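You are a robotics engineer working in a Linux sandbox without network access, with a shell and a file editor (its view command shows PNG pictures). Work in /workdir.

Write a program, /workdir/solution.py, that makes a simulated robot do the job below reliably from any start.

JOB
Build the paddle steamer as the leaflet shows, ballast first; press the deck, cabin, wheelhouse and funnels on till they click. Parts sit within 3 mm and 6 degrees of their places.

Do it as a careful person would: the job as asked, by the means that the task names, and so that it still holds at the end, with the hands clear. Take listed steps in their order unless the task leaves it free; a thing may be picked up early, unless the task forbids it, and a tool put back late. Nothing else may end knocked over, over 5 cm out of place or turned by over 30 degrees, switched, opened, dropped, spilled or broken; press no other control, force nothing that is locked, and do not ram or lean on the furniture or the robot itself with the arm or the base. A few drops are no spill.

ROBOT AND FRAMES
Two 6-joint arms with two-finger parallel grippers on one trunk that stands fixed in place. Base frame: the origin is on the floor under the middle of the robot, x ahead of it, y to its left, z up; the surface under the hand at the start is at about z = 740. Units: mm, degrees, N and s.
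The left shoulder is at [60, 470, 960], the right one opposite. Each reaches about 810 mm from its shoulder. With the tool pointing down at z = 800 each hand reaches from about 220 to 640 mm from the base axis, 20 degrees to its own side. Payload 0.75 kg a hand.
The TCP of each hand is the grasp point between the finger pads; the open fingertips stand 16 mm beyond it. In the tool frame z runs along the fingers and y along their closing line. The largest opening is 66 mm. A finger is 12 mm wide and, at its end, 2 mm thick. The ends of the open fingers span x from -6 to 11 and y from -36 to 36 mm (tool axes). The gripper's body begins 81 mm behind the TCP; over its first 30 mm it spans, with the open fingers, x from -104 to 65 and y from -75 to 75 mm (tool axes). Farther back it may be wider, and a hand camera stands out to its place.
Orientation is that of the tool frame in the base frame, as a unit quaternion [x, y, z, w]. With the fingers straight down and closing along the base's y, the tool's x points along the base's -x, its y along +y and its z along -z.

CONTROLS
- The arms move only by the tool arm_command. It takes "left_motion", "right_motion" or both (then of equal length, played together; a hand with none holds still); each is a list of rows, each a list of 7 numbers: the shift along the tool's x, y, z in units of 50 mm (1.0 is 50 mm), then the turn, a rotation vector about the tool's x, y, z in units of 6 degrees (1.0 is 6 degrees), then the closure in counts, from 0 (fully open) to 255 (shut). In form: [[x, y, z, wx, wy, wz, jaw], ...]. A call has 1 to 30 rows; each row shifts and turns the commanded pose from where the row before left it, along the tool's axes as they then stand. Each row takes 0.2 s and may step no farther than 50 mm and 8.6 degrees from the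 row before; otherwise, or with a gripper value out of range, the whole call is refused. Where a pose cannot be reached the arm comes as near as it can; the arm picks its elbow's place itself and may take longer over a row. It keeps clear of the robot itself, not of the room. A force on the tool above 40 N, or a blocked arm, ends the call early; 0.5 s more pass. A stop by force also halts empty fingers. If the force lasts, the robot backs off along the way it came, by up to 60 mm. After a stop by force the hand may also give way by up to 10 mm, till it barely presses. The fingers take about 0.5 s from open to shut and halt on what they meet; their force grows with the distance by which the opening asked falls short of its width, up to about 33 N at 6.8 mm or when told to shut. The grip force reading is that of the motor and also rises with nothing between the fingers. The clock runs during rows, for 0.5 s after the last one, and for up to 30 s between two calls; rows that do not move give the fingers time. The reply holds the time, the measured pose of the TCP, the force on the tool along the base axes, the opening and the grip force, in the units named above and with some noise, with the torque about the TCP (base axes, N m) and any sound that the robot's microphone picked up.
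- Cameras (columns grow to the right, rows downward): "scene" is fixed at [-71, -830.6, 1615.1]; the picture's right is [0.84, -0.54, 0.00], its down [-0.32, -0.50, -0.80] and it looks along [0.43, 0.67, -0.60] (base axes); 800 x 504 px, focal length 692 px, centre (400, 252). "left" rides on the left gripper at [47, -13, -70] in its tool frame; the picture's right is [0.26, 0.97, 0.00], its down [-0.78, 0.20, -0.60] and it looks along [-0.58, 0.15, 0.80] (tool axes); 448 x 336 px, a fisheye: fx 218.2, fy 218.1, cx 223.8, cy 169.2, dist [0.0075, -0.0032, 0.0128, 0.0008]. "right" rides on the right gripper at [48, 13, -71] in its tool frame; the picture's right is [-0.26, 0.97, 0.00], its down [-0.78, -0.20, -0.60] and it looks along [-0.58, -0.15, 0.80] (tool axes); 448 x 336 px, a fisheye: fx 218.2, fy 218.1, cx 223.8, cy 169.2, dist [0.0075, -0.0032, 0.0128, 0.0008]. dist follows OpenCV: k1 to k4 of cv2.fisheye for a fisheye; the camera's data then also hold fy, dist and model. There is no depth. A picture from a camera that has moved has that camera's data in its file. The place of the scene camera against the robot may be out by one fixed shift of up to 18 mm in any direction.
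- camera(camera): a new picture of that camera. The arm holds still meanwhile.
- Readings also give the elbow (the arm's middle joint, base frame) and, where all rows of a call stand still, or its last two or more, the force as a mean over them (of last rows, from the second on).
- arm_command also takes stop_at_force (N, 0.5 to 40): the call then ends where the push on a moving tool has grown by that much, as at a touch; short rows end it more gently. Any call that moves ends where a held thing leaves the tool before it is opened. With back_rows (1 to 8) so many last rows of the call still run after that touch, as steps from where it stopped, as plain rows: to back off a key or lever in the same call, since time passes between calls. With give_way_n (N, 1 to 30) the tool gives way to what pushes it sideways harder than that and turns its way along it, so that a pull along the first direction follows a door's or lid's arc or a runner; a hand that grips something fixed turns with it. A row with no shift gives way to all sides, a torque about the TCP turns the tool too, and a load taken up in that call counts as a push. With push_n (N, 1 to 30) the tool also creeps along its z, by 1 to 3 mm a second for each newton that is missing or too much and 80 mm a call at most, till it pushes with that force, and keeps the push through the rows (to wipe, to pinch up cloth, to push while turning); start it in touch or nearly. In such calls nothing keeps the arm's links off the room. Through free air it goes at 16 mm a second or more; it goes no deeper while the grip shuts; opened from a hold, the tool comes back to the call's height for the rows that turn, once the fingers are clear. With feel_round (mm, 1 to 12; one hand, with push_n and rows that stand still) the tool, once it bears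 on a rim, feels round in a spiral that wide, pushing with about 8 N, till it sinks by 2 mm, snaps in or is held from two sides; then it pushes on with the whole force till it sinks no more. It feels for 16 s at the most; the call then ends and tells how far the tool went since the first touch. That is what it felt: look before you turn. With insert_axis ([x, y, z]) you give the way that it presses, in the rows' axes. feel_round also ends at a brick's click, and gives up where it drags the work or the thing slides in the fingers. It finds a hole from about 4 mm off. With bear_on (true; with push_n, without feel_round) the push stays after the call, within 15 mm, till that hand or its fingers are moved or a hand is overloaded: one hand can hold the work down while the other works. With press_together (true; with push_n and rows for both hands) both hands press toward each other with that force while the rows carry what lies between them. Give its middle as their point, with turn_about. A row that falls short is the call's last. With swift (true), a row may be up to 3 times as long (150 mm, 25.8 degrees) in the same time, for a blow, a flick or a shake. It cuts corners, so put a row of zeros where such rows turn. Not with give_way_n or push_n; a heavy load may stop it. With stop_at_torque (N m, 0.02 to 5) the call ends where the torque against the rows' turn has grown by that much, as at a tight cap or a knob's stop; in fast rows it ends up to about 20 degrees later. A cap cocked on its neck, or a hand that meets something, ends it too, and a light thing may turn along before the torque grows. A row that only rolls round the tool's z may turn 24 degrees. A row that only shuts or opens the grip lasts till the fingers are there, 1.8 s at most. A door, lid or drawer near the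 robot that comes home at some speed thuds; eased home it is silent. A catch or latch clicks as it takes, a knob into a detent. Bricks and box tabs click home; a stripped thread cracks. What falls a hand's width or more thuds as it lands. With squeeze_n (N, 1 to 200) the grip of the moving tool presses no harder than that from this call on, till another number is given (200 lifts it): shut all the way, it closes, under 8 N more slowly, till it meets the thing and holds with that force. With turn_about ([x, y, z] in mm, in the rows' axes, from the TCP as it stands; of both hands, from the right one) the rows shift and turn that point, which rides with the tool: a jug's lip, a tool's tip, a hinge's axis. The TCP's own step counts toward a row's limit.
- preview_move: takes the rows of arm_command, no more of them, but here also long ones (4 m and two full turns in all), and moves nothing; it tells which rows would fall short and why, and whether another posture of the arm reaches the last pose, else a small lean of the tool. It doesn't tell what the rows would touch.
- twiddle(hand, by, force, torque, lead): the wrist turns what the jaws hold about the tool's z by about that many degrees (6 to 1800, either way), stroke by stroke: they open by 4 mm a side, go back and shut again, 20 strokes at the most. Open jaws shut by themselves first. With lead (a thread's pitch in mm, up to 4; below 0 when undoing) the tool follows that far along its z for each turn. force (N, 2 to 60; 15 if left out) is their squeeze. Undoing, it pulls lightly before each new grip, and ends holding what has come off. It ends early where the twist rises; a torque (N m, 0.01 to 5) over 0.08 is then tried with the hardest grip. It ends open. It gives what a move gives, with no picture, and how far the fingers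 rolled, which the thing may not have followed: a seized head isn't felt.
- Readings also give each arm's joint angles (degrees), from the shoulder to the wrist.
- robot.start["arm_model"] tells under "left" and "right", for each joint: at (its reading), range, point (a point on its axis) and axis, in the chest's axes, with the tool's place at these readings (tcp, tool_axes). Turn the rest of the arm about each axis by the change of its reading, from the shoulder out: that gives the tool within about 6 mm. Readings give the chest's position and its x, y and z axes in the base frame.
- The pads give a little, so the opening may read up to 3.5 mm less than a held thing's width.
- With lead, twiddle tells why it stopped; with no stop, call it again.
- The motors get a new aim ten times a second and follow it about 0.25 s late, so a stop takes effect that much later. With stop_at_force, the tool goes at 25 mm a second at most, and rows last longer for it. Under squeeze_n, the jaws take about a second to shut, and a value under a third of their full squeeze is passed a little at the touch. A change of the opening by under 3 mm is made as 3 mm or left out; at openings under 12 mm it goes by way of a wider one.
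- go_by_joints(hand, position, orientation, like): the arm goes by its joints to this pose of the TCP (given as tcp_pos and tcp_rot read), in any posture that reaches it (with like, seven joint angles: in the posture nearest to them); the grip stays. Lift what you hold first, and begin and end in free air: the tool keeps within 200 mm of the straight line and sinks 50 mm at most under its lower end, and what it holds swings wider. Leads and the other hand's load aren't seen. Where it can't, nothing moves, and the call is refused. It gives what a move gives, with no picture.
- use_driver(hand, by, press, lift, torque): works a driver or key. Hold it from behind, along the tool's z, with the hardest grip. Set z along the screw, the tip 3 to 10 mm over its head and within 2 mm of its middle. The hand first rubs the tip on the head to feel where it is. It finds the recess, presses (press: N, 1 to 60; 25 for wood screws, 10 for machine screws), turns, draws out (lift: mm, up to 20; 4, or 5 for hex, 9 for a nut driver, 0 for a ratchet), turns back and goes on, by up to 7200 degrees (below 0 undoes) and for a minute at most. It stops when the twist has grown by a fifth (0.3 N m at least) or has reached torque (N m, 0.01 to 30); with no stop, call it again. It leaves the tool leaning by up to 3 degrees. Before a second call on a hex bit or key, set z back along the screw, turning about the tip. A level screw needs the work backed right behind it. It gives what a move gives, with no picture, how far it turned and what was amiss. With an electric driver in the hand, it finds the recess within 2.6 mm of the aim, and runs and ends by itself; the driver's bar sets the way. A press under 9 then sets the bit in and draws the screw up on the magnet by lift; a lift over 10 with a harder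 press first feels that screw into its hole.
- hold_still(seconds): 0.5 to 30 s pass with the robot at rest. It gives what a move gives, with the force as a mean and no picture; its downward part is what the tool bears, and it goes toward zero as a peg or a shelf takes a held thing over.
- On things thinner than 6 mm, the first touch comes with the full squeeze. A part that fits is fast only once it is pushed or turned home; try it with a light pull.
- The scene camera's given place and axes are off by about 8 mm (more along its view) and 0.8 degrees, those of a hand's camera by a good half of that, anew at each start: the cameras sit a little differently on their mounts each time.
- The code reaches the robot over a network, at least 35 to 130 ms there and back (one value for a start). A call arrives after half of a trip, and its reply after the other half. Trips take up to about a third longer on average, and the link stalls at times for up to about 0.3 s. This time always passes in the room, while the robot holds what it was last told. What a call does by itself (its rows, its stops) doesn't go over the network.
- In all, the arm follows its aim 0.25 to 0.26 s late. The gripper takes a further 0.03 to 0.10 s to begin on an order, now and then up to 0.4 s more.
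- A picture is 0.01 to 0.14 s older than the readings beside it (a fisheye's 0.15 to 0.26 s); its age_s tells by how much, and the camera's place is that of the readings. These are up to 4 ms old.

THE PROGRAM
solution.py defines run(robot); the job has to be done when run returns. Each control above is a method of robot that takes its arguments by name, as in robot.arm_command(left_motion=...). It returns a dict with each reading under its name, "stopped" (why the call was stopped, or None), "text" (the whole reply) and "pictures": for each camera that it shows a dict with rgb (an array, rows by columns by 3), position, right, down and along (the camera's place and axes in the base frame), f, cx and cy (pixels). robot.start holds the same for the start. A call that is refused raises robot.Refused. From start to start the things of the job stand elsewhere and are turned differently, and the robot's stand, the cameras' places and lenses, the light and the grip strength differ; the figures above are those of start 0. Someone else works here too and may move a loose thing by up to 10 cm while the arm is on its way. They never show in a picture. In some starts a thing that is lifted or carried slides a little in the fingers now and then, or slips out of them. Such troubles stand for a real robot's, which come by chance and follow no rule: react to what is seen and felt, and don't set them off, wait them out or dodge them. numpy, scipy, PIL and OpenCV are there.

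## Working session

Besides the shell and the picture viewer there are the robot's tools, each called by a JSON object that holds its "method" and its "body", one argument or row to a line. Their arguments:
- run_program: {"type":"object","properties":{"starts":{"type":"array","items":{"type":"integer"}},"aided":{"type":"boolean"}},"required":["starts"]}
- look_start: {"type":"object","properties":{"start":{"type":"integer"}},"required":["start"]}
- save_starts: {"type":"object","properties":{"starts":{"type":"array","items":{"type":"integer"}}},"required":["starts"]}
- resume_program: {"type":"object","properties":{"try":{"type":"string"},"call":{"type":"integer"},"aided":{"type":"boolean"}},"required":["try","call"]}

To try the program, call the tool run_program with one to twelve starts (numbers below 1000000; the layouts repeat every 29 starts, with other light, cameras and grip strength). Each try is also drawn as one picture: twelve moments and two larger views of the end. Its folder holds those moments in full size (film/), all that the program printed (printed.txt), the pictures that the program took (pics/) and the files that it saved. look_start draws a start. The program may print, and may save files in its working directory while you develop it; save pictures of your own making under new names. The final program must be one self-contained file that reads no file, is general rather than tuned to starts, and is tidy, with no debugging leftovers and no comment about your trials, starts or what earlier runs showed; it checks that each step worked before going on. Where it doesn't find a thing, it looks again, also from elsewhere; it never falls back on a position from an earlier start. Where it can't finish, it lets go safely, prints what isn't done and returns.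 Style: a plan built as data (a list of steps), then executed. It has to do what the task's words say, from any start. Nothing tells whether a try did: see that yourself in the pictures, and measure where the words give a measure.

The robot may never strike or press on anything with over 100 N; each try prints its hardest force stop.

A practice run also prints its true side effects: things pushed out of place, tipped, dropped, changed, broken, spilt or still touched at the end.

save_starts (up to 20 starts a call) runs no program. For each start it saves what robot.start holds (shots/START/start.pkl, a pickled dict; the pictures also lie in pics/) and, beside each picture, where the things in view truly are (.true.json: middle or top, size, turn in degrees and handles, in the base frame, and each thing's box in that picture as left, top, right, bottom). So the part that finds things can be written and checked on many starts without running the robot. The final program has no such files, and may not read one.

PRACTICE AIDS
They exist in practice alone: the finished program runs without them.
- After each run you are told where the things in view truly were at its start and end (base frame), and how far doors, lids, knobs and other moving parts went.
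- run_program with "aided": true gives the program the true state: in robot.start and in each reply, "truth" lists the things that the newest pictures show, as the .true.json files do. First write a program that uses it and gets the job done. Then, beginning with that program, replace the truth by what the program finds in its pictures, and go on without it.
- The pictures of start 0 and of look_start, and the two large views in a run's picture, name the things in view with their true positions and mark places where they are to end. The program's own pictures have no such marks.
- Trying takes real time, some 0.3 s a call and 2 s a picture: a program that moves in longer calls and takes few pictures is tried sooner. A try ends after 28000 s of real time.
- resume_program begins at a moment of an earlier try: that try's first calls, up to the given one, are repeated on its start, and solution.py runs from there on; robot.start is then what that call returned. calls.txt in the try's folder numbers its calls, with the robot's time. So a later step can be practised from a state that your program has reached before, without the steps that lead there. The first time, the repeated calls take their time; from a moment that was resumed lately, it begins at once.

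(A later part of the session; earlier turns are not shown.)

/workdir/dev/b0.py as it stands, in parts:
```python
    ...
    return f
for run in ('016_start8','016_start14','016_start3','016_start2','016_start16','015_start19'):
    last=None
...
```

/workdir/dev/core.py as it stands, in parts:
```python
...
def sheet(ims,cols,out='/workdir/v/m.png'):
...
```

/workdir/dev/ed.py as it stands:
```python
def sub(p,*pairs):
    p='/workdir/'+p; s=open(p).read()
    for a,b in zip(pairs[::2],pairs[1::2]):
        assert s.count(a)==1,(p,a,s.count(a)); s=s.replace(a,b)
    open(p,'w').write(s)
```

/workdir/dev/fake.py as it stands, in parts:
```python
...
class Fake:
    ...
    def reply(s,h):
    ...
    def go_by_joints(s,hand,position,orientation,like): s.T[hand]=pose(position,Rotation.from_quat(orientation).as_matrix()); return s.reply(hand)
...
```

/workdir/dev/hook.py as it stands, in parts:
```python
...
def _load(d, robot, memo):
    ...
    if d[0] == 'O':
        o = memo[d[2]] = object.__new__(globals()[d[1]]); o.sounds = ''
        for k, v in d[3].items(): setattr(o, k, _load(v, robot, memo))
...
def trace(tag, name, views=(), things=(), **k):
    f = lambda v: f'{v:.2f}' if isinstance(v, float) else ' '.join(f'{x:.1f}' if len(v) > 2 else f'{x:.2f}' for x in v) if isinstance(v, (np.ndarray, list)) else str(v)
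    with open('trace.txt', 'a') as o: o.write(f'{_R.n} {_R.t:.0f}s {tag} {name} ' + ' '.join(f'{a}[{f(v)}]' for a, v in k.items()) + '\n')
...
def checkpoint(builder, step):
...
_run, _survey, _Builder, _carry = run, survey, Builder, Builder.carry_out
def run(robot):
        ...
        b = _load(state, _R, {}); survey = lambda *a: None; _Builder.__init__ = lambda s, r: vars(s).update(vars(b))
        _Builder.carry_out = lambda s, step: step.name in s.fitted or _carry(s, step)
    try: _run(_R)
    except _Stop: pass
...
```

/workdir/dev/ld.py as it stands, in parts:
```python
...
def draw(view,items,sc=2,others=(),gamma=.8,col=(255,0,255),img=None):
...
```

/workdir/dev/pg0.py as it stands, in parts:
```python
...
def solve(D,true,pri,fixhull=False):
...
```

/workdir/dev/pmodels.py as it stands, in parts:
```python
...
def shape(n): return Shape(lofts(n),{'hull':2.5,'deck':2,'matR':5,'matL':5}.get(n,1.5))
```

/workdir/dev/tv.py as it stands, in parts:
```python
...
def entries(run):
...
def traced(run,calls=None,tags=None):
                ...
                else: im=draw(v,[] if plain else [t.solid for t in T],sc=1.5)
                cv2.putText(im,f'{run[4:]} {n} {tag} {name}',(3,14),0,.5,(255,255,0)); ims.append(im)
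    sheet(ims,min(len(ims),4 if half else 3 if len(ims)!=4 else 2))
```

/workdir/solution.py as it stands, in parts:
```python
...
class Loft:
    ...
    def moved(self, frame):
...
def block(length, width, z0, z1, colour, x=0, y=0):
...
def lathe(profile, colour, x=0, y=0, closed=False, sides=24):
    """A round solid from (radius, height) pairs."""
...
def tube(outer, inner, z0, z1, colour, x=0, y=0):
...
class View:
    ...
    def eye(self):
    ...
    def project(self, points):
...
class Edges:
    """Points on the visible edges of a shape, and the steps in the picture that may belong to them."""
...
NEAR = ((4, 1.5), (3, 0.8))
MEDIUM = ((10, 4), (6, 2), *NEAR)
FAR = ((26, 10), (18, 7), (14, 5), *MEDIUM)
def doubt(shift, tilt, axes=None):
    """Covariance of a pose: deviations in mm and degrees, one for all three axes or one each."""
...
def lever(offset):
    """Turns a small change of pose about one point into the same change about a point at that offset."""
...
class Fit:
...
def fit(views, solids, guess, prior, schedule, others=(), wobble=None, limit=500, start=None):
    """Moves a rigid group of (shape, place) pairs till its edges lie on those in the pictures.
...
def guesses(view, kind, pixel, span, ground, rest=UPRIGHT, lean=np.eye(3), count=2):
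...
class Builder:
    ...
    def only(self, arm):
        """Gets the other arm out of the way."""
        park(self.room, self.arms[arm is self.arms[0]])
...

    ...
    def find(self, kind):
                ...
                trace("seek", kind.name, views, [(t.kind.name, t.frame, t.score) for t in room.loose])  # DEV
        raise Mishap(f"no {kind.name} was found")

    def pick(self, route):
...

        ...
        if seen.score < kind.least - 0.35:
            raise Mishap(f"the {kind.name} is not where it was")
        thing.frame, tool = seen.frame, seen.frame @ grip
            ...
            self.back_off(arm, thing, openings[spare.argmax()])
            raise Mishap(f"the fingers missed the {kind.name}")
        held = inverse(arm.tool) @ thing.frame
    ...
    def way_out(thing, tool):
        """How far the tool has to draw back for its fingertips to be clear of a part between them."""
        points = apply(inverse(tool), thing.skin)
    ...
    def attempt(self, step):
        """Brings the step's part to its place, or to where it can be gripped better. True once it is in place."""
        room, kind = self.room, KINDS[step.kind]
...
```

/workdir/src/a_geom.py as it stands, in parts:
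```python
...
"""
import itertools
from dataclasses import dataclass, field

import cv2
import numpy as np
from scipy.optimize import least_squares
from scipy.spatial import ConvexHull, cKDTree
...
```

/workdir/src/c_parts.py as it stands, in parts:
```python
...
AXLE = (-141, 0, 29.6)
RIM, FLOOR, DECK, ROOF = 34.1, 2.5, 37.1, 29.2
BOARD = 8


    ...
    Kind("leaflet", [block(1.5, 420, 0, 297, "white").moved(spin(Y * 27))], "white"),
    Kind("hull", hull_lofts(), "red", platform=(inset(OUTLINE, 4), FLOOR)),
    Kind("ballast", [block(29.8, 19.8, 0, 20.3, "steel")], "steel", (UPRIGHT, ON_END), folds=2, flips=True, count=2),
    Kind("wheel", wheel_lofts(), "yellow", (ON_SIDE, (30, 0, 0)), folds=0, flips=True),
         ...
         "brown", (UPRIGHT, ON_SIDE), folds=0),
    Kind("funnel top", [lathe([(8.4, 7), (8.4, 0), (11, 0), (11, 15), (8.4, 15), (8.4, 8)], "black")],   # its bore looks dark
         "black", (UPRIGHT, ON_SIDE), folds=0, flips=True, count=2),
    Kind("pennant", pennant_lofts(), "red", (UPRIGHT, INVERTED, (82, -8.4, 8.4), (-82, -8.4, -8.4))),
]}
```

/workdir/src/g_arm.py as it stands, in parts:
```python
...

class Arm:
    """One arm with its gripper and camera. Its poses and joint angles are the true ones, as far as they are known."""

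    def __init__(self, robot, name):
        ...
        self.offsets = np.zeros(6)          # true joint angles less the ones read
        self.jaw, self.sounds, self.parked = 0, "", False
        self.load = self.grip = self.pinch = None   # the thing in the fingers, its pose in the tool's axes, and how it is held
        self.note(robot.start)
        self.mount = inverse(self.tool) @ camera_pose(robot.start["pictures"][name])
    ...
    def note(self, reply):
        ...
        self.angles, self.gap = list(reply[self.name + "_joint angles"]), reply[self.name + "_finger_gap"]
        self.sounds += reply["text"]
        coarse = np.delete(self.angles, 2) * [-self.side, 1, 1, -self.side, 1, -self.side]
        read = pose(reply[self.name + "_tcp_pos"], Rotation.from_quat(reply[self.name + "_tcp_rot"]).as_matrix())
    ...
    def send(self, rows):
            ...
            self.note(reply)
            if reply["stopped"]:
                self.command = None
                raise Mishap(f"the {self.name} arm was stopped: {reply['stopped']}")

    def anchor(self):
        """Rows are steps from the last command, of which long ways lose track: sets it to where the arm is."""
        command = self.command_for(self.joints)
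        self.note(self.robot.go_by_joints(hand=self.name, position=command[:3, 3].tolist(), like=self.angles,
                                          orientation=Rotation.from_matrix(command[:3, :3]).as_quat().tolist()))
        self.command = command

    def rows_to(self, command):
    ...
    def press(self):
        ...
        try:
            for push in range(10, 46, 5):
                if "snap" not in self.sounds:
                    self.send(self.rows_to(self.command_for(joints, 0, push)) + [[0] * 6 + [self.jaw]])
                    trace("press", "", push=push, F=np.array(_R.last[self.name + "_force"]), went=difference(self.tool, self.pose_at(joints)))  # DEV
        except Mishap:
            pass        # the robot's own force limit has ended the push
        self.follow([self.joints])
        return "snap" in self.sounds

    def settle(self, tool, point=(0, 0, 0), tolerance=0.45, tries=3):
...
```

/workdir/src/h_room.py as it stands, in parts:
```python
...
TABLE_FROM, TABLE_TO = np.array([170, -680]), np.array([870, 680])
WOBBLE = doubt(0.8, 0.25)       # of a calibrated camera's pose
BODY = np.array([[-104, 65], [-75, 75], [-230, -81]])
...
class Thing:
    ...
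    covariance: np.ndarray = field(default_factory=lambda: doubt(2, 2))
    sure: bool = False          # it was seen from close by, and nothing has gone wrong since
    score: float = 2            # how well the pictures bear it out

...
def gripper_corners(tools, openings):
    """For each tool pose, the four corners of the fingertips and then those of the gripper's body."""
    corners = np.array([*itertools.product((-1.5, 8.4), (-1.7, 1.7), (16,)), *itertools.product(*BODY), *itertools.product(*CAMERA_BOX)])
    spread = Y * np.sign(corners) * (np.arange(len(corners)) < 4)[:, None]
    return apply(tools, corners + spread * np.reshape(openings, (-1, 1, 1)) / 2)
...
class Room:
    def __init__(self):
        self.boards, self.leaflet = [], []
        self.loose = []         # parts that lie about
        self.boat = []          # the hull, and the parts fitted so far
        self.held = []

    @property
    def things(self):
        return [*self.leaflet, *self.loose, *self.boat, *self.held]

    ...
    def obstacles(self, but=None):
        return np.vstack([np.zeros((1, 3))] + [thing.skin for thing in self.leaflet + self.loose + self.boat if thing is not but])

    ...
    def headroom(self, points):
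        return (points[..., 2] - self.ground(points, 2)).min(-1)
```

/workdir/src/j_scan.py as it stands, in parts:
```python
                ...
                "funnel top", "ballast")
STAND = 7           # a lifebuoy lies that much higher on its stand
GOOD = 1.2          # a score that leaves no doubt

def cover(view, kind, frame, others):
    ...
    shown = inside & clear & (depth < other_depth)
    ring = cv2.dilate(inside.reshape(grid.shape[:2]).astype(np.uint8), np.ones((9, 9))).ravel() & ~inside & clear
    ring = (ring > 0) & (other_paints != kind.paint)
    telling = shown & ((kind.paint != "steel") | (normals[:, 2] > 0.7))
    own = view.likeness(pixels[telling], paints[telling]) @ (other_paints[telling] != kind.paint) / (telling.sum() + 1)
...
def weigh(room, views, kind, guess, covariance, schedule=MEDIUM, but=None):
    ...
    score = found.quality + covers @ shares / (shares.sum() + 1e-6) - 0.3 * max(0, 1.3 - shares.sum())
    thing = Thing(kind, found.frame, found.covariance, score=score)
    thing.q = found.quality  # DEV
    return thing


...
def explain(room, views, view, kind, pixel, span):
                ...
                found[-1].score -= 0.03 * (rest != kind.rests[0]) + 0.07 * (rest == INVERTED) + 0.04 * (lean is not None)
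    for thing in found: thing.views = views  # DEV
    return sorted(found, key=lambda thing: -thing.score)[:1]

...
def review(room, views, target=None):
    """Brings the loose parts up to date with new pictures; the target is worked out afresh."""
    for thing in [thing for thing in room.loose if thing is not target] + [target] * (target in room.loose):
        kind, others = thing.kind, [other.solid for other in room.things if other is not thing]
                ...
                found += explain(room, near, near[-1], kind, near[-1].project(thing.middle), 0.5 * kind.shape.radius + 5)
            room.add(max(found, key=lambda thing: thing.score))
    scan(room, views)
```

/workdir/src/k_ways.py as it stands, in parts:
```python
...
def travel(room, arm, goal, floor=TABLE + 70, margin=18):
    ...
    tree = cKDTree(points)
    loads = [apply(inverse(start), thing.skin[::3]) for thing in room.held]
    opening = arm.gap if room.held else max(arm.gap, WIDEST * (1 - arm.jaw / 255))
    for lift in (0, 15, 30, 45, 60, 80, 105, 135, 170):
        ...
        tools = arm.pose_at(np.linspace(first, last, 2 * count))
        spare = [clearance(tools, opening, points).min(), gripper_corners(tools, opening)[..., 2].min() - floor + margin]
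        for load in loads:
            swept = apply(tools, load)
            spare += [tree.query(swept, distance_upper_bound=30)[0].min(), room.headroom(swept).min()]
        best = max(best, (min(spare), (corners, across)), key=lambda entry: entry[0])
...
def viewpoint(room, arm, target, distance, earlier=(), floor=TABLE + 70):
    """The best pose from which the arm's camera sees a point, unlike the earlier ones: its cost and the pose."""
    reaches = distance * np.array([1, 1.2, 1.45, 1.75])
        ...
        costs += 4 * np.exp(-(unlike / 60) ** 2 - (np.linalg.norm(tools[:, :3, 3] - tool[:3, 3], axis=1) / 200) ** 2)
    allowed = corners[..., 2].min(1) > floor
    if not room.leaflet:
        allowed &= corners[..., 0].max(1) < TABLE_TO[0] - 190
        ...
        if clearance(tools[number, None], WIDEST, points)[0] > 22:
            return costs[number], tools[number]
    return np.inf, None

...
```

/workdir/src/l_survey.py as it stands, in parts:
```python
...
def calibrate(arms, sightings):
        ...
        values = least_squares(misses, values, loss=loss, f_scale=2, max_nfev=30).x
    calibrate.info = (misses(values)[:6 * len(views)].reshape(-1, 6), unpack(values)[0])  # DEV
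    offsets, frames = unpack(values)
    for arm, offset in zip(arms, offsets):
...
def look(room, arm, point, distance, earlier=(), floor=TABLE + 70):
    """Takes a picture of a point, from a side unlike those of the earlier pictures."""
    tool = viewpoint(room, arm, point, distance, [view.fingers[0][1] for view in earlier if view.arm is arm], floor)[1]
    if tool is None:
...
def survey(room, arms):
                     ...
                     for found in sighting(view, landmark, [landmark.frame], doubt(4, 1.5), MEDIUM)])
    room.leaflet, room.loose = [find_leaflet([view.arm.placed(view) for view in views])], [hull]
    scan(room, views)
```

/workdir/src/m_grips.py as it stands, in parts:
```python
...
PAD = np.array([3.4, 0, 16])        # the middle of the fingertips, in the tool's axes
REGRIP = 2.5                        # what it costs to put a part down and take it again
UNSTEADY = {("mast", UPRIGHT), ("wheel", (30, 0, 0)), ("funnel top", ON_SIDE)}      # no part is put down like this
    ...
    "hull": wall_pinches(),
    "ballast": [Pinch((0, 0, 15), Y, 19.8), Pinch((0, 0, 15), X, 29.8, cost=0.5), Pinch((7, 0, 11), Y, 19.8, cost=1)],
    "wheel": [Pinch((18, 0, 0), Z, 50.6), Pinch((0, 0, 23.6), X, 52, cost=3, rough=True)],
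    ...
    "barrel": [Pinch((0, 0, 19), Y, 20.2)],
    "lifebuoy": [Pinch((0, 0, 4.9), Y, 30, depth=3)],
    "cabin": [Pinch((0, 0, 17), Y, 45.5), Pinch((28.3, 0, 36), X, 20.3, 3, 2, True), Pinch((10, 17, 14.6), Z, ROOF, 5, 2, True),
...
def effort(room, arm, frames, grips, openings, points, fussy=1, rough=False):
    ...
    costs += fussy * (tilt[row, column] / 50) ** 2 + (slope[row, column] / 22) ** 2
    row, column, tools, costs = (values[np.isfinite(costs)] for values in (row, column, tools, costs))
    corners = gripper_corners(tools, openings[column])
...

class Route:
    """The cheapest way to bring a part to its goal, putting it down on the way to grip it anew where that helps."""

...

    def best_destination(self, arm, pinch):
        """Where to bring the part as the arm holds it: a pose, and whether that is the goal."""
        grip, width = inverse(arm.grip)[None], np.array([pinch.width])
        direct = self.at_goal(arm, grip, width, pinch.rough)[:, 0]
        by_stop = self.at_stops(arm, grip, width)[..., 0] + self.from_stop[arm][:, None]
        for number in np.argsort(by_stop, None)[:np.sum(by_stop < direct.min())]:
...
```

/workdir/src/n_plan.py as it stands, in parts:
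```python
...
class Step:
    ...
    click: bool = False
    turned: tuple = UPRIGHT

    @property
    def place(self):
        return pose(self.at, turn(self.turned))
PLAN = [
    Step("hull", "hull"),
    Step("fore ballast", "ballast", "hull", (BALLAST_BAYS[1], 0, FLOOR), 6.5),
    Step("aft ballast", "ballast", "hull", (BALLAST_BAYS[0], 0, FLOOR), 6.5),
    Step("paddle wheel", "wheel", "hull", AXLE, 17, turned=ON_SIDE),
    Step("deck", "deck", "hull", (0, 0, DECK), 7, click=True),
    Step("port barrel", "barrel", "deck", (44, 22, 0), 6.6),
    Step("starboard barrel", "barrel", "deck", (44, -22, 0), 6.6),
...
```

```bash
cd /workdir/dev; export OMP_NUM_THREADS=1 OPENBLAS_NUM_THREADS=1; sed -n '/== aft funnel/,/== fore funnel/p' ../runs/016_start8/trace.txt | cut -c1-150 | head -14; python - <<'E'
from tv import *
ims=[]
for n,tag,name,V,T,k in traced('016_start8',list(range(405,432)),['find','last','seek']):
    v=V[-1]; im=draw(v,[t.solid for t in T if t.kind.name=='funnel'],sc=1.25); cv2.putText(im,f'{n} {tag}',(3,14),0,.5,(255,255,0)); ims.append(im)
sheet(ims[:6],3)
last=None
for e in entries('016_start8'):
    if e[0]=='call' and 380<e[1]<440 and e[4].get('truth'):
        b=[(t['name'][-6:],t['centre'],t['tilt'],t['yaw']) for t in e[4]['truth'] if t['name'].endswith('funnel') or 'mast' in t['name']]
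        if b!=last: print(e[1],e[2],e[4]['right_tcp_pos'],b)
        last=b
E
```

```text
409 772s == aft funnel cpu[54.39]
416 789s find funnel score[1.50 1.37]
420 800s last funnel score[-0.09] moved[-0.0 -0.1 -0.0 -0.0 0.0 -0.0] cost[7.69] tilt[45.00]
420 800s MISHAP the funnel is not where it was 
420 800s == aft funnel cpu[56.73]
426 813s find funnel score[1.46 1.37]
432 824s find funnel score[1.53 1.37]
435 830s last funnel score[1.41] moved[-0.6 0.0 -0.5 -0.1 0.2 -0.0] cost[6.53] tilt[37.57]
438 834s grip funnel gap[18.60] width[20] miss[-0.1 0.4 -0.2 -0.2 -0.2 0.2] shut[1.4 -0.4 0.0 0.1 0.5 -0.4]
442 846s held funnel q[0.62 0.63] firm[0.4 -0.1 0.5 -0.1 -0.2 -0.0] loose[0.3 -0.1 0.7 -0.7 0.1 -0.4]
442 846s put funnel tilt[52.02] at[340.0 -360.0 740.0]
445 850s down  miss[1.8 -1.4 -0.3 0.1 -0.3 -0.2]
447 854s == aft funnel cpu[59.52]
452 865s find funnel score[1.48 1.37]Traceback (most recent call last):
  File "<stdin>", line 10, in <module>
KeyError: 'right_tcp_pos'
```

View /workdir/v/m.png

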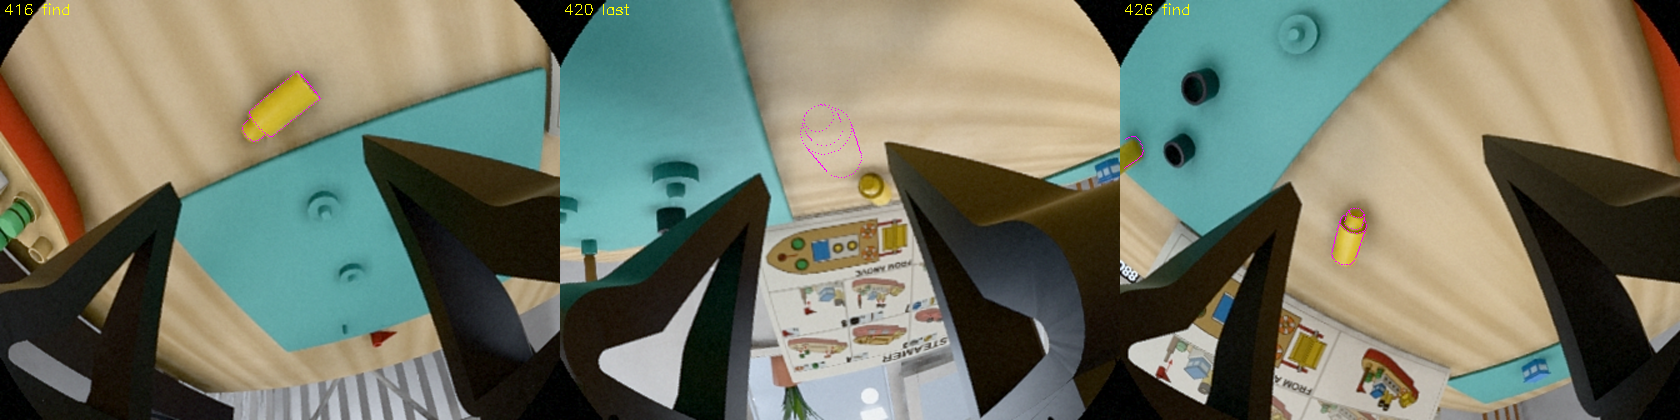

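```bash
cd /workdir/dev; export OMP_NUM_THREADS=1 OPENBLAS_NUM_THREADS=1; cp -r ../src ../src_016; python - <<'E'
from ed import sub
sub('src/a_geom.py','from dataclasses import dataclass, field','from dataclasses import dataclass, field, replace',
 'from scipy.optimize import least_squares','from scipy.ndimage import binary_fill_holes\nfrom scipy.optimize import least_squares')
sub('src/c_parts.py','34.1, 2.5, 37.1','34.1, 3.2, 37.1',
 'BOARD = 8\n','BOARD, STAND = 8, 7     # the heights of the boards on the table, and of a lifebuoy\'s stand on them\nBLOCK = 20.1            # the side of a ballast block; it is truly 20 wide and 21 high\n',
 '''    Kind("hull", hull''','''    Kind("stand", [lathe([(14, -STAND), (14, 0), (4.5, 0), (4.5, 14)], "teal")], "teal"),
    Kind("hull", hull''',
 'Kind("ballast", [block(29.8, 19.8, 0, 20.3, "steel")], "steel", (UPRIGHT, ON_END), folds=2, flips=True, count=2),',
 'Kind("ballast", [block(29.8, BLOCK, 0, BLOCK, "steel")], "steel", (UPRIGHT, ON_SIDE, ON_END), folds=2, flips=True, count=2),',
 '''Kind("funnel top", [lathe([(8.4, 7), (8.4, 0), (11, 0), (11, 15), (8.4, 15), (8.4, 8)], "black")],   # its bore looks dark
         "black",''','''Kind("funnel top", [tube(11, 8.2, 0, 15, "black")], "black",''',
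 '''(-82, -8.4, -8.4))),
]}''','''(-82, -8.4, -8.4))),
]}
QUARTER_ROLL = pose(Z * BLOCK / 2) @ spin(X * 90) @ pose(-Z * BLOCK / 2)    # turns a ballast block on its side''')
sub('src/g_arm.py','''            if reply["stopped"]:
                self.command = None
                raise Mishap(f"the {self.name} arm was stopped: {reply['stopped']}")''','''            if reply["stopped"] or "out of reach" in reply["text"]:
                self.command = None
                raise Mishap(f"the {self.name} arm fell short: {reply['stopped'] or 'out of reach'}")''',
'''        command = self.command_for(self.joints)
        self.note(self.robot.go_by_joints(hand=self.name, position=command[:3, 3].tolist(), like=self.angles,
                                          orientation=Rotation.from_matrix(command[:3, :3]).as_quat().tolist()))
        self.command = command
''','''        self.command = self.command_for(self.joints)
        with suppress(self.robot.Refused):
            self.note(self.robot.go_by_joints(hand=self.name, position=self.command[:3, 3].tolist(), like=self.angles,
                                              orientation=Rotation.from_matrix(self.command[:3, :3]).as_quat().tolist()))
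''','''        try:
            for push in range(10, 46, 5):''','''        with suppress(Mishap):      # the robot's own force limit may end the push
            for push in range(10, 46, 5):''','''        except Mishap:
            pass        # the robot's own force limit has ended the push
        self.follow([self.joints])
        return "snap" in self.sounds
''','''        self.follow([self.joints])
''','''                if "snap" not in self.sounds:''','''                if not self.clicked:''',
'''        self.jaw, self.sounds, self.parked = 0, "", False
        self.load = self.grip = self.pinch = None   # the thing in the fingers, its pose in the tool's axes, and how it is held
''','''        self.jaw, self.parked = 0, False
        self.load = self.grip = self.pinch = None   # the thing in the fingers, its pose in the tool's axes, and how it is held
        self.plumb = Z                      # which way was down, in the tool's axes, when it was taken
        self.tries, self.clicked = 0, False         # how often it was offered up since, and whether it was heard to click
''','''        self.sounds += reply["text"]
''','''        self.clicked |= "snap" in reply["text"]
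''')
sub('src/a_geom.py','import itertools\n','import itertools\nfrom contextlib import suppress\n')
sub('src/h_room.py','''WOBBLE =''','''PLINTH = (178, 845)             # how far forward and how high the robot's own body reaches
WOBBLE =''','''    sure: bool = False          # it was seen from close by, and nothing has gone wrong since
''','',
'''    corners = np.array([*itertools.product((-1.5, 8.4), (-1.7, 1.7), (16,)), *itertools.product(*BODY), *itertools.product(*CAMERA_BOX)])
''','''    boxes = [(-1.5, 8.4), (-1.7, 1.7), (16,)], [*BODY[:2], np.linspace(*BODY[2], 4)], CAMERA_BOX
    corners = np.array([corner for box in boxes for corner in itertools.product(*box)])
''','''        self.boards, self.leaflet = [], []
''','''        self.boards = []
        self.fixtures = []      # the leaflet, and the stands that parts were taken from
''','''        self.held = []

''','''        self.held = []
        self.failed = []        # tool poses at which taking or leaving a part did not work

''','return [*self.leaflet, *self.loose','return [*self.fixtures, *self.loose','for thing in self.leaflet + self.loose','for thing in self.fixtures + self.loose',
'''        return (points[..., 2] - self.ground(points, 2)).min(-1)''','''        return (points[..., 2] - np.where(points[..., 0] < PLINTH[0], PLINTH[1], self.ground(points, 2))).min(-1)

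    def move_boat(self, frame):
        change = frame @ inverse(self.boat[0].frame)
        for thing in self.boat:
            thing.frame = change @ thing.frame''')
sub('src/j_scan.py','STAND = 7           # a lifebuoy lies that much higher on its stand\n','',
'''    ring = cv2.dilate(inside.reshape(grid.shape[:2]).astype(np.uint8), np.ones((9, 9))).ravel() & ~inside & clear
    ring = (ring > 0) & (other_paints != kind.paint)
''','''    filled = binary_fill_holes(inside.reshape(grid.shape[:2])).astype(np.uint8)
    ring = (cv2.dilate(filled, np.ones((9, 9))) > filled).ravel() & clear & (other_paints != kind.paint)
''',
'''            room.add(max(found, key=lambda thing: thing.score))
''','''            best = max(found, key=lambda thing: thing.score)
            if kind.name == "ballast":      # no picture tells on which side it lies, so what is known of that is kept
                best.frame = min(best.frame, best.frame @ QUARTER_ROLL, key=lambda frame: -abs(frame[:3, 2] @ thing.frame[:3, 2]))
            room.add(best)
''','''    thing = Thing(kind, found.frame, found.covariance, score=score)
    thing.q = found.quality  # DEV
    return thing
''','''    return Thing(kind, found.frame, found.covariance, score)
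''','''    for thing in found: thing.views = views  # DEV
''','')
sub('src/k_ways.py','''    loads = [apply(inverse(start), thing.skin[::3]) for thing in room.held]
    opening = arm.gap if room.held else''','''    opening = arm.gap if arm.load else''',
'''        spare = [clearance(tools, opening, points).min(), gripper_corners(tools, opening)[..., 2].min() - floor + margin]
        for load in loads:
            swept = apply(tools, load)
''','''        gripper = gripper_corners(tools, opening)
        spare = [clearance(tools, opening, points).min(), gripper[..., 2].min() - floor + margin, room.headroom(gripper).min() + 8]
        if arm.load:
            swept = apply(tools @ arm.grip, arm.load.kind.skin[::3])
''','''    allowed = corners[..., 2].min(1) > floor
    if not room.leaflet:''','''    allowed = (corners[..., 2].min(1) > floor) & (room.headroom(corners) > 12)
    if not room.fixtures:''')
sub('src/l_survey.py','room.leaflet, room.loose =','room.fixtures, room.loose =','''    calibrate.info = (misses(values)[:6 * len(views)].reshape(-1, 6), unpack(values)[0])  # DEV
''','')
sub('src/m_grips.py','''    "ballast": [Pinch((0, 0, 15), Y, 19.8), Pinch((0, 0, 15), X, 29.8, cost=0.5), Pinch((7, 0, 11), Y, 19.8, cost=1)],''',
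'''    "ballast": [Pinch((0, 0, 15), Y, 20), Pinch((7, 0, 11), Y, 20, cost=1), Pinch((0, 0, 15), X, 30, rough=True),
                Pinch((0, 4, 11), X, 30, rough=True), Pinch((0, 5, 10), Z, 21, rough=True)],''',
'''    row, column, tools, costs = (values[np.isfinite''','''    for failed in room.failed:
        costs += 2 * np.exp(-(((tools - failed) / [0.55, 0.55, 0.55, 20]) ** 2).sum((1, 2)))
    row, column, tools, costs = (values[np.isfinite''',
'''    def best_destination(self, arm, pinch):
        """Where to bring the part as the arm holds it: a pose, and whether that is the goal."""
        grip, width = inverse(arm.grip)[None], np.array([pinch.width])
        direct = self.at_goal(arm, grip, width, pinch.rough)[:, 0]
''','''    def best_destination(self, arm):
        """Where to bring the part as the arm holds it: a pose, and whether that is the goal."""
        grip, width = inverse(arm.grip)[None], np.array([arm.pinch.width])
        direct = self.at_goal(arm, grip, width, arm.pinch.rough)[:, 0] + 100 * (arm.tries >= TRIES)
''','''REGRIP = 2.5 ''','''TRIES = 4                           # how often a part is offered up before it is gripped anew
REGRIP = 2.5 ''')
E
cat > ../src/o_build.py <<'E'
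# ---------------------------------------------------------------- handling the parts

FIRM = doubt([0.6, 0.3, 0.6], [0.7, 1.2, 0.7])      # of a part's pose in the fingers
SLID = doubt([1, 0.4, 1], [2.5, 4, 2])
SWUNG = doubt([5, 0.5, 5], [3, 15, 3])
FIRST = 3                                           # a score that makes a part the first of its kind to be taken
STRUCTURE = ("hull", "wheel", "deck", "cabin")      # the parts that show best where the boat is
WIDE_SIDE = 19.65                                   # a wider opening than this holds a ballast block by its height


def way_out(thing, tool):
    """How far the tool has to draw back for its fingertips to be clear of a part between them."""
    points = apply(inverse(tool), thing.skin)
    return max(25, PAD[2] + 12 - points[np.linalg.norm(points[:, :2], axis=1) < 25, 2].min(initial=0))


def back_off(arm, thing, opening):
    arm.set_opening(opening)
    arm.slide(arm.tool @ pose(-Z * way_out(thing, arm.tool)))


def grip_on(arm, thing, pinch):
    """A part's pose in the fingers that have just shut on it, and so have squared and centred it."""
    held = inverse(arm.tool) @ thing.frame
    centre, axis = pose(apply(held, pinch.centre)), held[:3, :3] @ pinch.axis
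    held = shifted(centre @ pose(rotation=swing(axis, Y * np.sign(axis[1]))) @ inverse(centre) @ held, -Y * centre[1, 3])
    if thing.kind.name == "ballast" and not pinch.axis[0] and (arm.gap > WIDE_SIDE) != bool(pinch.axis[2]):
        return held @ QUARTER_ROLL, replace(pinch, rough=not pinch.rough)
    return held, pinch


def regard(room, arm, view):
    """How the part sits in the fingers now; takes note if it has slid or swung."""
    thing, tool = arm.load, arm.tool
    if arm.gap < 0.4 * arm.pinch.width:
        raise Mishap(f"the {thing.kind.name} has left the fingers")
    guess, others = tool @ arm.grip, [other.solid for other in room.things if other is not thing]
    change = lever(guess[:3, 3] - apply(tool, PAD)) @ np.kron(np.eye(2), tool[:3, :3])

    def judge(prior, schedule, start, handicap):
        found = fit([view], [(thing.kind.shape, pose())], guess, change @ prior @ change.T, schedule, others, start=start)
        return found.quality + cover(view, thing.kind, found.frame, others)[0] - handicap, found.frame

    downs = np.c_[[arm.plumb, -tool[2, :3]] * (X + Z), np.zeros((2, 3))]
    down = tool[:3, :3] @ unit(downs.sum(0)[:3])
    found = [judge(FIRM, NEAR, guess, 0)]
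    found += [judge(SLID + 12 * downs.T @ downs, MEDIUM, shifted(guess, down * depth), 0.08) for depth in (-2, 4, 10)]
    found += [judge(SWUNG, FAR[1:], shifted(guess, down * depth), 0.3) for depth in (0, 15)]
    best = int(np.argmax([score for score, _ in found]))
    trace("held", thing.kind.name, best=best, q=np.array([s for s, _ in found]), change=np.linalg.solve(change, difference(found[best][1], guess)), grip=arm.grip, plumb=arm.plumb)  # DEV
    thing.frame = found[best][1]
    if best:
        arm.grip = inverse(tool) @ thing.frame
    return inverse(tool) @ thing.frame


def sight_boat(room, views):
    """Brings the boat's place up to date. False if the pictures show something else where it should be."""
    hull, main = room.boat[0], [thing for thing in room.boat if thing.kind.name in STRUCTURE]
    guess = pose([*hull.frame[:2, 3], TABLE], turn(Z * heading(hull.frame[:3, 0])))
    found = fit(views, [(thing.kind.shape, inverse(hull.frame) @ thing.frame) for thing in main], guess,
                doubt([4, 4, 1.5], [0.7, 0.7, 2]), FAR[2:], [thing.solid for thing in room.things if thing not in main],
                WOBBLE if len(views) > 1 else None)
    trace("boat", "", q=found.quality, length=found.length, moved=difference(found.frame, hull.frame), z=found.frame[2, 3] - TABLE)  # DEV
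    if found.length < 60:
        return True
    if found.quality < (0.2 if any(thing.kind.name == "deck" for thing in main) else 0.45):
        return False
    room.move_boat(found.frame)
    return True


def carrier_pose(room, views, parent):
    """The pose of a part of the boat; the small ones sit with some play, and are looked at by themselves."""
    if parent.kind.name in STRUCTURE:
        return parent.frame
    own = fit(views[-1:], [(parent.kind.shape, pose())], parent.frame, doubt([0.6, 0.6, 0.2], [1.5, 1.5, 0.1]), MEDIUM,
              [thing.solid for thing in room.things if thing is not parent])
    trace("parent", parent.kind.name, q=own.quality, moved=difference(own.frame, parent.frame))  # DEV
    return own.frame


class Builder:
    def __init__(self, robot):
        self.room, self.arms = Room(), [Arm(robot, name) for name in ("left", "right")]
        self.fitted = {}        # the part of each step that is done
        self.boat_lost = False

    # Looking

    def only(self, arm):
        """Gets the other arm out of the way."""
        park(self.room, self.arms[arm is self.arms[0]])
        return arm

    def watch(self, point, distance, count, earlier=()):
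        """Pictures of a point from new sides, by the nearest empty hand that can look there."""
        views = []
        for arm in sorted(self.arms, key=lambda arm: np.linalg.norm(point - arm.shoulder) + 60 * arm.parked):
            if not (views or arm.load) and viewpoint(self.room, arm, point, distance) is not None:
                for _ in range(count):
                    views.append(look(self.room, self.only(arm), point, distance, [*earlier, *views]))
        return views

    def find(self, kind):
        """A loose part of that kind, just seen from close by. Each round of the table asks less of its looks."""
        room, earlier = self.room, []
        for least in kind.least - np.array([0, 0.12, 0.24]):
            spots, doubted = [spot for arm in self.arms for spot in table_spots(arm)], []
            while spots:
                thing = next((thing for thing in room.lying(kind) if len(doubted) < 6
                              and all(np.linalg.norm(thing.middle - other) > 25 for other in doubted)), None)
                if thing:
                    point = thing.middle
                    views = self.watch(point, 120 + 0.5 * kind.shape.radius, 2, earlier)
                    review(room, views, thing)
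                    trace("find", kind.name, views, [(t.kind.name, t.frame, t.score) for t in room.loose], score=[round(t.score, 2) for t in room.lying(kind)])  # DEV
                    for thing in room.lying(kind):
                        if np.linalg.norm(thing.middle - point) < 45 and thing.score > least:
                            return thing
                    doubted.append(point)
                    spots = [point, *sorted(spots, key=lambda spot: np.linalg.norm(spot - point))]
                else:
                    views = self.watch(spots.pop(0), 235, 1, earlier)
                    review(room, views)
                    trace("seek", kind.name, views, [(t.kind.name, t.frame, t.score) for t in room.loose])  # DEV
                earlier = (earlier + views)[-6:]
        raise Impasse(f"no {kind.name} was found")

    def find_boat(self):
        """Looks for the boat as a whole, round where it last stood."""
        room, hull = self.room, self.room.boat[0]
        whole = Kind("boat", [loft.moved(inverse(hull.frame) @ thing.frame) for thing in room.boat for loft in thing.kind.lofts],
                     "tan" if "deck" in self.fitted else "red")
        views = self.watch(hull.middle, 250, 2)
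        starts = [start for view in views for start in guesses(view, whole, view.project(hull.middle), 120, TABLE, count=3)]
        found = [weigh(Room(), views, whole, start, doubt([6, 6, 1], [1, 1, 4]), FAR[1:]) for start in [hull.frame, *starts]] if views else [hull]
        best = max(found, key=lambda thing: thing.score)
        trace("reboat", "", views, [(t.kind.name, t.frame, 0) for t in room.boat], score=np.array([t.score for t in found]), moved=difference(best.frame, hull.frame))  # DEV
        room.move_boat(best.frame)
        self.boat_lost = False

    def confirm(self, step, views):
        """Makes sure that a step's part sits in its place, with a closer look if need be; else it counts as loose."""
        room, thing = self.room, self.fitted[step.name]
        for again in (False, True):
            views = self.watch(thing.middle, 120, 2) if again else views
            if not views:
                continue
            sight_boat(room, views)
            place = carrier_pose(room, views, self.fitted[step.on]) @ step.place
            seen = weigh(room, views, thing.kind, place, doubt([2, 2, 1.5], 4), but=thing)
            off = difference(seen.frame, place)
            trace("check", step.name, views, [(thing.kind.name, seen.frame, 0)], score=seen.score, off=off)  # DEV
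            if seen.score > 0.7 and np.linalg.norm(off[:3]) < 2.7 and np.linalg.norm(off[3:]) < 5:
                return
        del self.fitted[step.name]
        room.boat.remove(thing)
        room.loose.append(thing)
        thing.score = FIRST
        raise Mishap(f"the {step.name} is not in its place")

    # Handling

    def pick(self, route):
        room, thing = self.room, route.thing
        arm, thing.frame, grip, pinch = route.best_grip()
        kind, tool = thing.kind, thing.frame @ grip
        openings = np.minimum(pinch.width + np.array([22, 16, 10]), WIDEST)
        tools = np.array([tool] * len(openings))
        spare = np.minimum(clearance(tools, openings, room.obstacles(thing), 4), 2 * room.headroom(gripper_corners(tools, openings)))
        opening = openings[spare.argmax()]
        room.failed.append(tool)
        self.only(arm).set_opening(opening, at_once=False)
        travel(room, arm, tool @ pose(-Z * way_out(thing, tool)))

        view = arm.snap()
        seen = weigh(room, [view], kind, thing.frame, thing.covariance + doubt([2, 2, 0.6], 0.7), but=thing)
        trace("last", kind.name, [view], [(kind.name, seen.frame, seen.score)], score=seen.score, moved=difference(seen.frame, thing.frame), cost=route.cost, tilt=angle_between(tool[:3, 2], -Z))  # DEV
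        if seen.score < 0.66 * thing.score:
            raise Mishap(f"the {kind.name} is not where it was")
        thing.frame, tool = seen.frame, seen.frame @ grip
        arm.slide(tool)
        arm.settle(tool, PAD, 0.8, 1)
        arrived = np.linalg.norm(apply(arm.tool, PAD) - apply(tool, PAD)) < 4
        before = arm.tool  # DEV
        if arrived:
            arm.set_opening(0)
        trace("grip", kind.name, gap=arm.gap, width=pinch.width, miss=difference(inverse(tool) @ before, pose()), shut=difference(inverse(before) @ arm.tool, pose()))  # DEV
        if not max(-5, -0.6 * pinch.width) < arm.gap - pinch.width < 3:
            back_off(arm, thing, opening)
            raise Mishap(f"the fingers missed the {kind.name}")

        room.failed.pop()
        if kind.name == "lifebuoy" and kind.lowest(thing.frame) > room.ground(thing.middle) + STAND / 2:
            room.fixtures.append(Thing(KINDS["stand"], pose(np.r_[thing.middle[:2], kind.lowest(thing.frame)])))
        arm.grip, arm.pinch = grip_on(arm, thing, pinch)
        arm.load, arm.plumb, arm.tries, arm.clicked = thing, -tool[2, :3], 0, False
        room.loose.remove(thing)
        room.held.append(thing)
        arm.slide(raised(arm, arm.tool, arm.tool[2, 3] + 30))
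        return arm

    def release(self, arm, among):
        thing, arm.load = arm.load, None
        self.room.held.remove(thing)
        among.append(thing)
        back_off(arm, thing, arm.pinch.width + 8)

    def put_down(self, arm, frame):
        room, thing = self.room, arm.load
        room.failed.append(frame @ inverse(arm.grip))
        travel(room, self.only(arm), shifted(frame, 25 * Z) @ inverse(arm.grip))
        view = arm.snap()
        tool = frame @ inverse(regard(room, arm, view))
        trace("put", arm.load.kind.name, [view], [(arm.load.kind.name, arm.load.frame, 0)], tilt=angle_between(tool[:3, 2], -Z), at=frame[:3, 3])  # DEV
        arm.slide(shifted(tool, 5 * Z))
        arm.slide(shifted(tool, -1.5 * Z), 3)
        trace("down", "", miss=difference(arm.tool, tool))  # DEV
        room.failed.pop()
        thing.score = FIRST
        self.release(arm, room.loose)

    def aim(self, arm, step, twin):
        """The tool's pose at which the part is seated, by a new picture; and that picture."""
        room, view = self.room, arm.snap()
        held = regard(room, arm, view)
        self.boat_lost = not sight_boat(room, [view])
        if self.boat_lost:
            trace("lost", step.name, [view], [(t.kind.name, t.frame, 0) for t in room.held + room.boat])  # DEV
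            raise Mishap("the boat is not where it was")
        seat = carrier_pose(room, [view], self.fitted[step.on]) @ step.place @ twin @ inverse(held)
        trace("aim", step.name, [view], [(t.kind.name, t.frame, 0) for t in room.held + room.boat], off=difference(arm.tool @ held, seat @ held))  # DEV
        return seat, view

    def sidestep(self, arm, view):
        """The pose near by from which the camera sees most of the hull past the part in the fingers."""
        hull, tool = self.room.boat[0], arm.tool
        shifts = [shift for shift in turns(Z, np.arange(0, 360, 30)) @ (65 * X) if arm.strain(shifted(tool, shift)) < 1]
        return shifted(tool, max(shifts, default=0, key=lambda shift: Edges(
            view, hull.kind.shape, shifted(hull.frame, -shift), [arm.load.solid]).lengths.sum()))

    def insert(self, arm, step, twin):
        """Lowers the part on to its seat, watching as it goes, and presses it home if it has to click."""
        room = self.room
        seat = self.fitted[step.on].frame @ step.place @ twin @ inverse(arm.grip)
        foot = apply(arm.grip @ inverse(twin), (0, 0, 0))

        def off():
            return apply(arm.tool, foot) - apply(seat, foot)

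        arm.tries += 1
        travel(room, self.only(arm), shifted(seat, Z * (step.entry + 22)))
        seat, view = self.aim(arm, step, twin)
        if step.hides:
            travel(room, arm, self.sidestep(arm, view))
            seat, _ = self.aim(arm, step, twin)
            travel(room, arm, shifted(seat, Z * (step.entry + 22)))
        arm.slide(shifted(seat, Z * (step.entry + 4)), 8)
        arm.settle(shifted(seat, Z * (step.entry + 4)), foot)
        seat, _ = self.aim(arm, step, twin)
        if np.linalg.norm(off()[:2]) > 0.5:
            arm.settle(shifted(seat, Z * (step.entry + 4)), foot)
        trace("over", "", off=off())  # DEV
        arm.slide(shifted(seat, Z * (step.entry - 5)), 3)
        trace("in", "", off=off(), want=step.entry - 5)  # DEV
        if off()[2] < step.entry - 2.5:
            arm.slide(shifted(seat, -2 * Z), 4)
            trace("seat", "", off=off())  # DEV
            if step.click:
                arm.press()
        if not (arm.clicked if step.click else off()[2] < 3.5):
            self.boat_lost = arm.tries == 2
            raise Mishap(f"the {step.name} does not go home")

    # The steps

    def attempt(self, step):
        """Brings the step's part to its place, or to where it can be gripped better."""
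        room, kind = self.room, KINDS[step.kind]
        arm = next((arm for arm in self.arms if arm.load), None)
        if not (arm and arm.clicked and step.click):
            if self.boat_lost:
                self.find_boat()
            thing = arm.load if arm else self.find(kind)
            goal = self.fitted[step.on].frame @ step.place if step.on else berth(room, thing)
            if not (step.on or arm) and (abs(difference(thing.frame, goal)) < [25, 20, 5, 5, 5, 10]).all():
                room.loose.remove(thing)
                room.boat.append(thing)
                self.fitted[step.name] = thing
                return
            route = Route(room, self.arms, thing, goal, bool(step.on))
            arm = arm or self.pick(route)
            frame, final = route.best_destination(arm)
            if not (final and step.on):
                return self.put_down(arm, frame)
            self.insert(arm, step, inverse(goal) @ frame)
        thing = self.fitted[step.name] = arm.load
        try:
            self.release(arm, room.boat)
        finally:
            thing.frame = self.fitted[step.on].frame @ step.place
        views = [arm.snap()]
        if step.click:
            self.boat_lost = not sight_boat(room, views)
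        else:
            self.confirm(step, views)

    def take_stock(self):
        """A part that has left the fingers is taken to lie below them."""
        for arm in self.arms:
            if arm.load and arm.gap < 0.4 * arm.pinch.width:
                thing, arm.load = arm.load, None
                spot = np.r_[thing.middle[:2], self.room.ground(thing.middle)]
                thing.frame, thing.score = thing.kind.resting(thing.frame[:3, :3], spot), FIRST
                self.room.held.remove(thing)
                self.room.loose.append(thing)

    def carry_out(self, step):
        for _ in range(16):
            if step.name in self.fitted:
                return
            checkpoint(self, step)  # DEV
            try:
                self.take_stock()
                self.attempt(step)
            except Mishap as mishap:
                trace("MISHAP", str(mishap))  # DEV
                print(f"{step.name}: {str(mishap)[:90]}")
        if step.name not in self.fitted:
            raise Impasse(f"the {step.name} could not be fitted")

    def inspect(self, steps):
        """Looks the finished boat over; a part that has been knocked out of its place is undone again."""
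        views = self.watch(self.room.boat[0].middle + 30 * Z, 190, 3)
        for step in steps:
            if step.shows and not step.click and step.on in self.fitted:
                try:
                    thing = self.fitted[step.name]
                    self.confirm(step, best_views(views, thing.middle, thing.kind.shape.radius))
                except Mishap as mishap:
                    trace("MISHAP", str(mishap))  # DEV
                    print(mishap)

    def withdraw(self):
        """Puts down what a hand still holds, and gets both arms out of the way."""
        for arm in self.arms * 3:
            with suppress(Mishap):
                self.take_stock()
                if arm.load:
                    self.put_down(arm, resting_place(self.room, arm))
                park(self.room, arm)


def run(robot):
    builder = Builder(robot)
    try:
        survey(builder.room, builder.arms)
        for _ in range(3):
            for step in PLAN:
                builder.carry_out(step)
            builder.inspect(PLAN)
            if len(builder.fitted) == len(PLAN):
                break
    except (Impasse, Mishap) as reason:
        print(f"Stopping: {reason}.")
    builder.withdraw()
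    undone = [step.name for step in PLAN if step.name not in builder.fitted]
    print("Not done: " + ", ".join(undone) if undone else "The paddle steamer is built.")
E
python - <<'E'
from ed import sub
sub('src/g_arm.py','''class Arm:
''','''class Impasse(Exception):
    """Trying again will not help."""


class Arm:
''')
sub('src/k_ways.py','''unlike the earlier ones: its cost and the pose."""''','''unlike the earlier ones; None if there is none."""''',
'''            return costs[number], tools[number]
    return np.inf, None''','''            return tools[number]
    return None''')
sub('src/l_survey.py','if view.arm is arm], floor)[1]','if view.arm is arm], floor)')
sub('src/n_plan.py','''    turned: tuple = UPRIGHT
''','''    turned: tuple = UPRIGHT
    hides: bool = False     # in the fingers, it hides the boat from the camera
    shows: bool = True      # it can still be seen on the finished boat
''','Step("hull", "hull"),','Step("hull", "hull", shows=False),','[1], 0, FLOOR), 6.5)','[1], 0, FLOOR), 6.5, shows=False)','[0], 0, FLOOR), 6.5)','[0], 0, FLOOR), 6.5, shows=False)','7, click=True),\n    Step("port barrel"','7, click=True, hides=True),\n    Step("port barrel"')
sub('src/m_grips.py','''class Route:
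''','''def resting_place(room, arm):
    """The easiest pose in which to leave the part that an arm holds."""
    thing, grip, opening = arm.load, inverse(arm.grip)[None], np.array([arm.pinch.width + 10])
    frames = np.reshape([stop @ thing.kind.twins() for stop in stopovers(room, arm, thing)], (-1, 4, 4))
    costs = effort(room, arm, frames, grip, opening, room.obstacles(thing))
    if not np.isfinite(costs).any():
        raise Mishap(f"there is no place for the {thing.kind.name}")
    return frames[costs.argmin()]


class Route:
''')
sub('src/j_scan.py','''    for thing in [thing for thing in room.loose if thing is not target] + [target] * (target in room.loose):''','''    if not views:
        room.loose = [thing for thing in room.loose if thing is not target]
    for thing in [thing for thing in room.loose if thing is not target] + [target] * (target in room.loose):''')
sub('dev/hook.py',"o.sounds = ''","o.clicked = False","""        _Builder.carry_out = lambda s, step: step.name in s.fitted or _carry(s, step)
""","",
"isinstance(v, (np.ndarray, list)) else str(v)","isinstance(v, (np.ndarray, list)) and np.ndim(v) == 1 else '' if isinstance(v, np.ndarray) else str(v)","> 170:","> 260:")
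E
cd ..; python build.py hook; python -c "import solution"; python -m pyflakes solution.py 2>/dev/null | head
```

```text
(no output)
```

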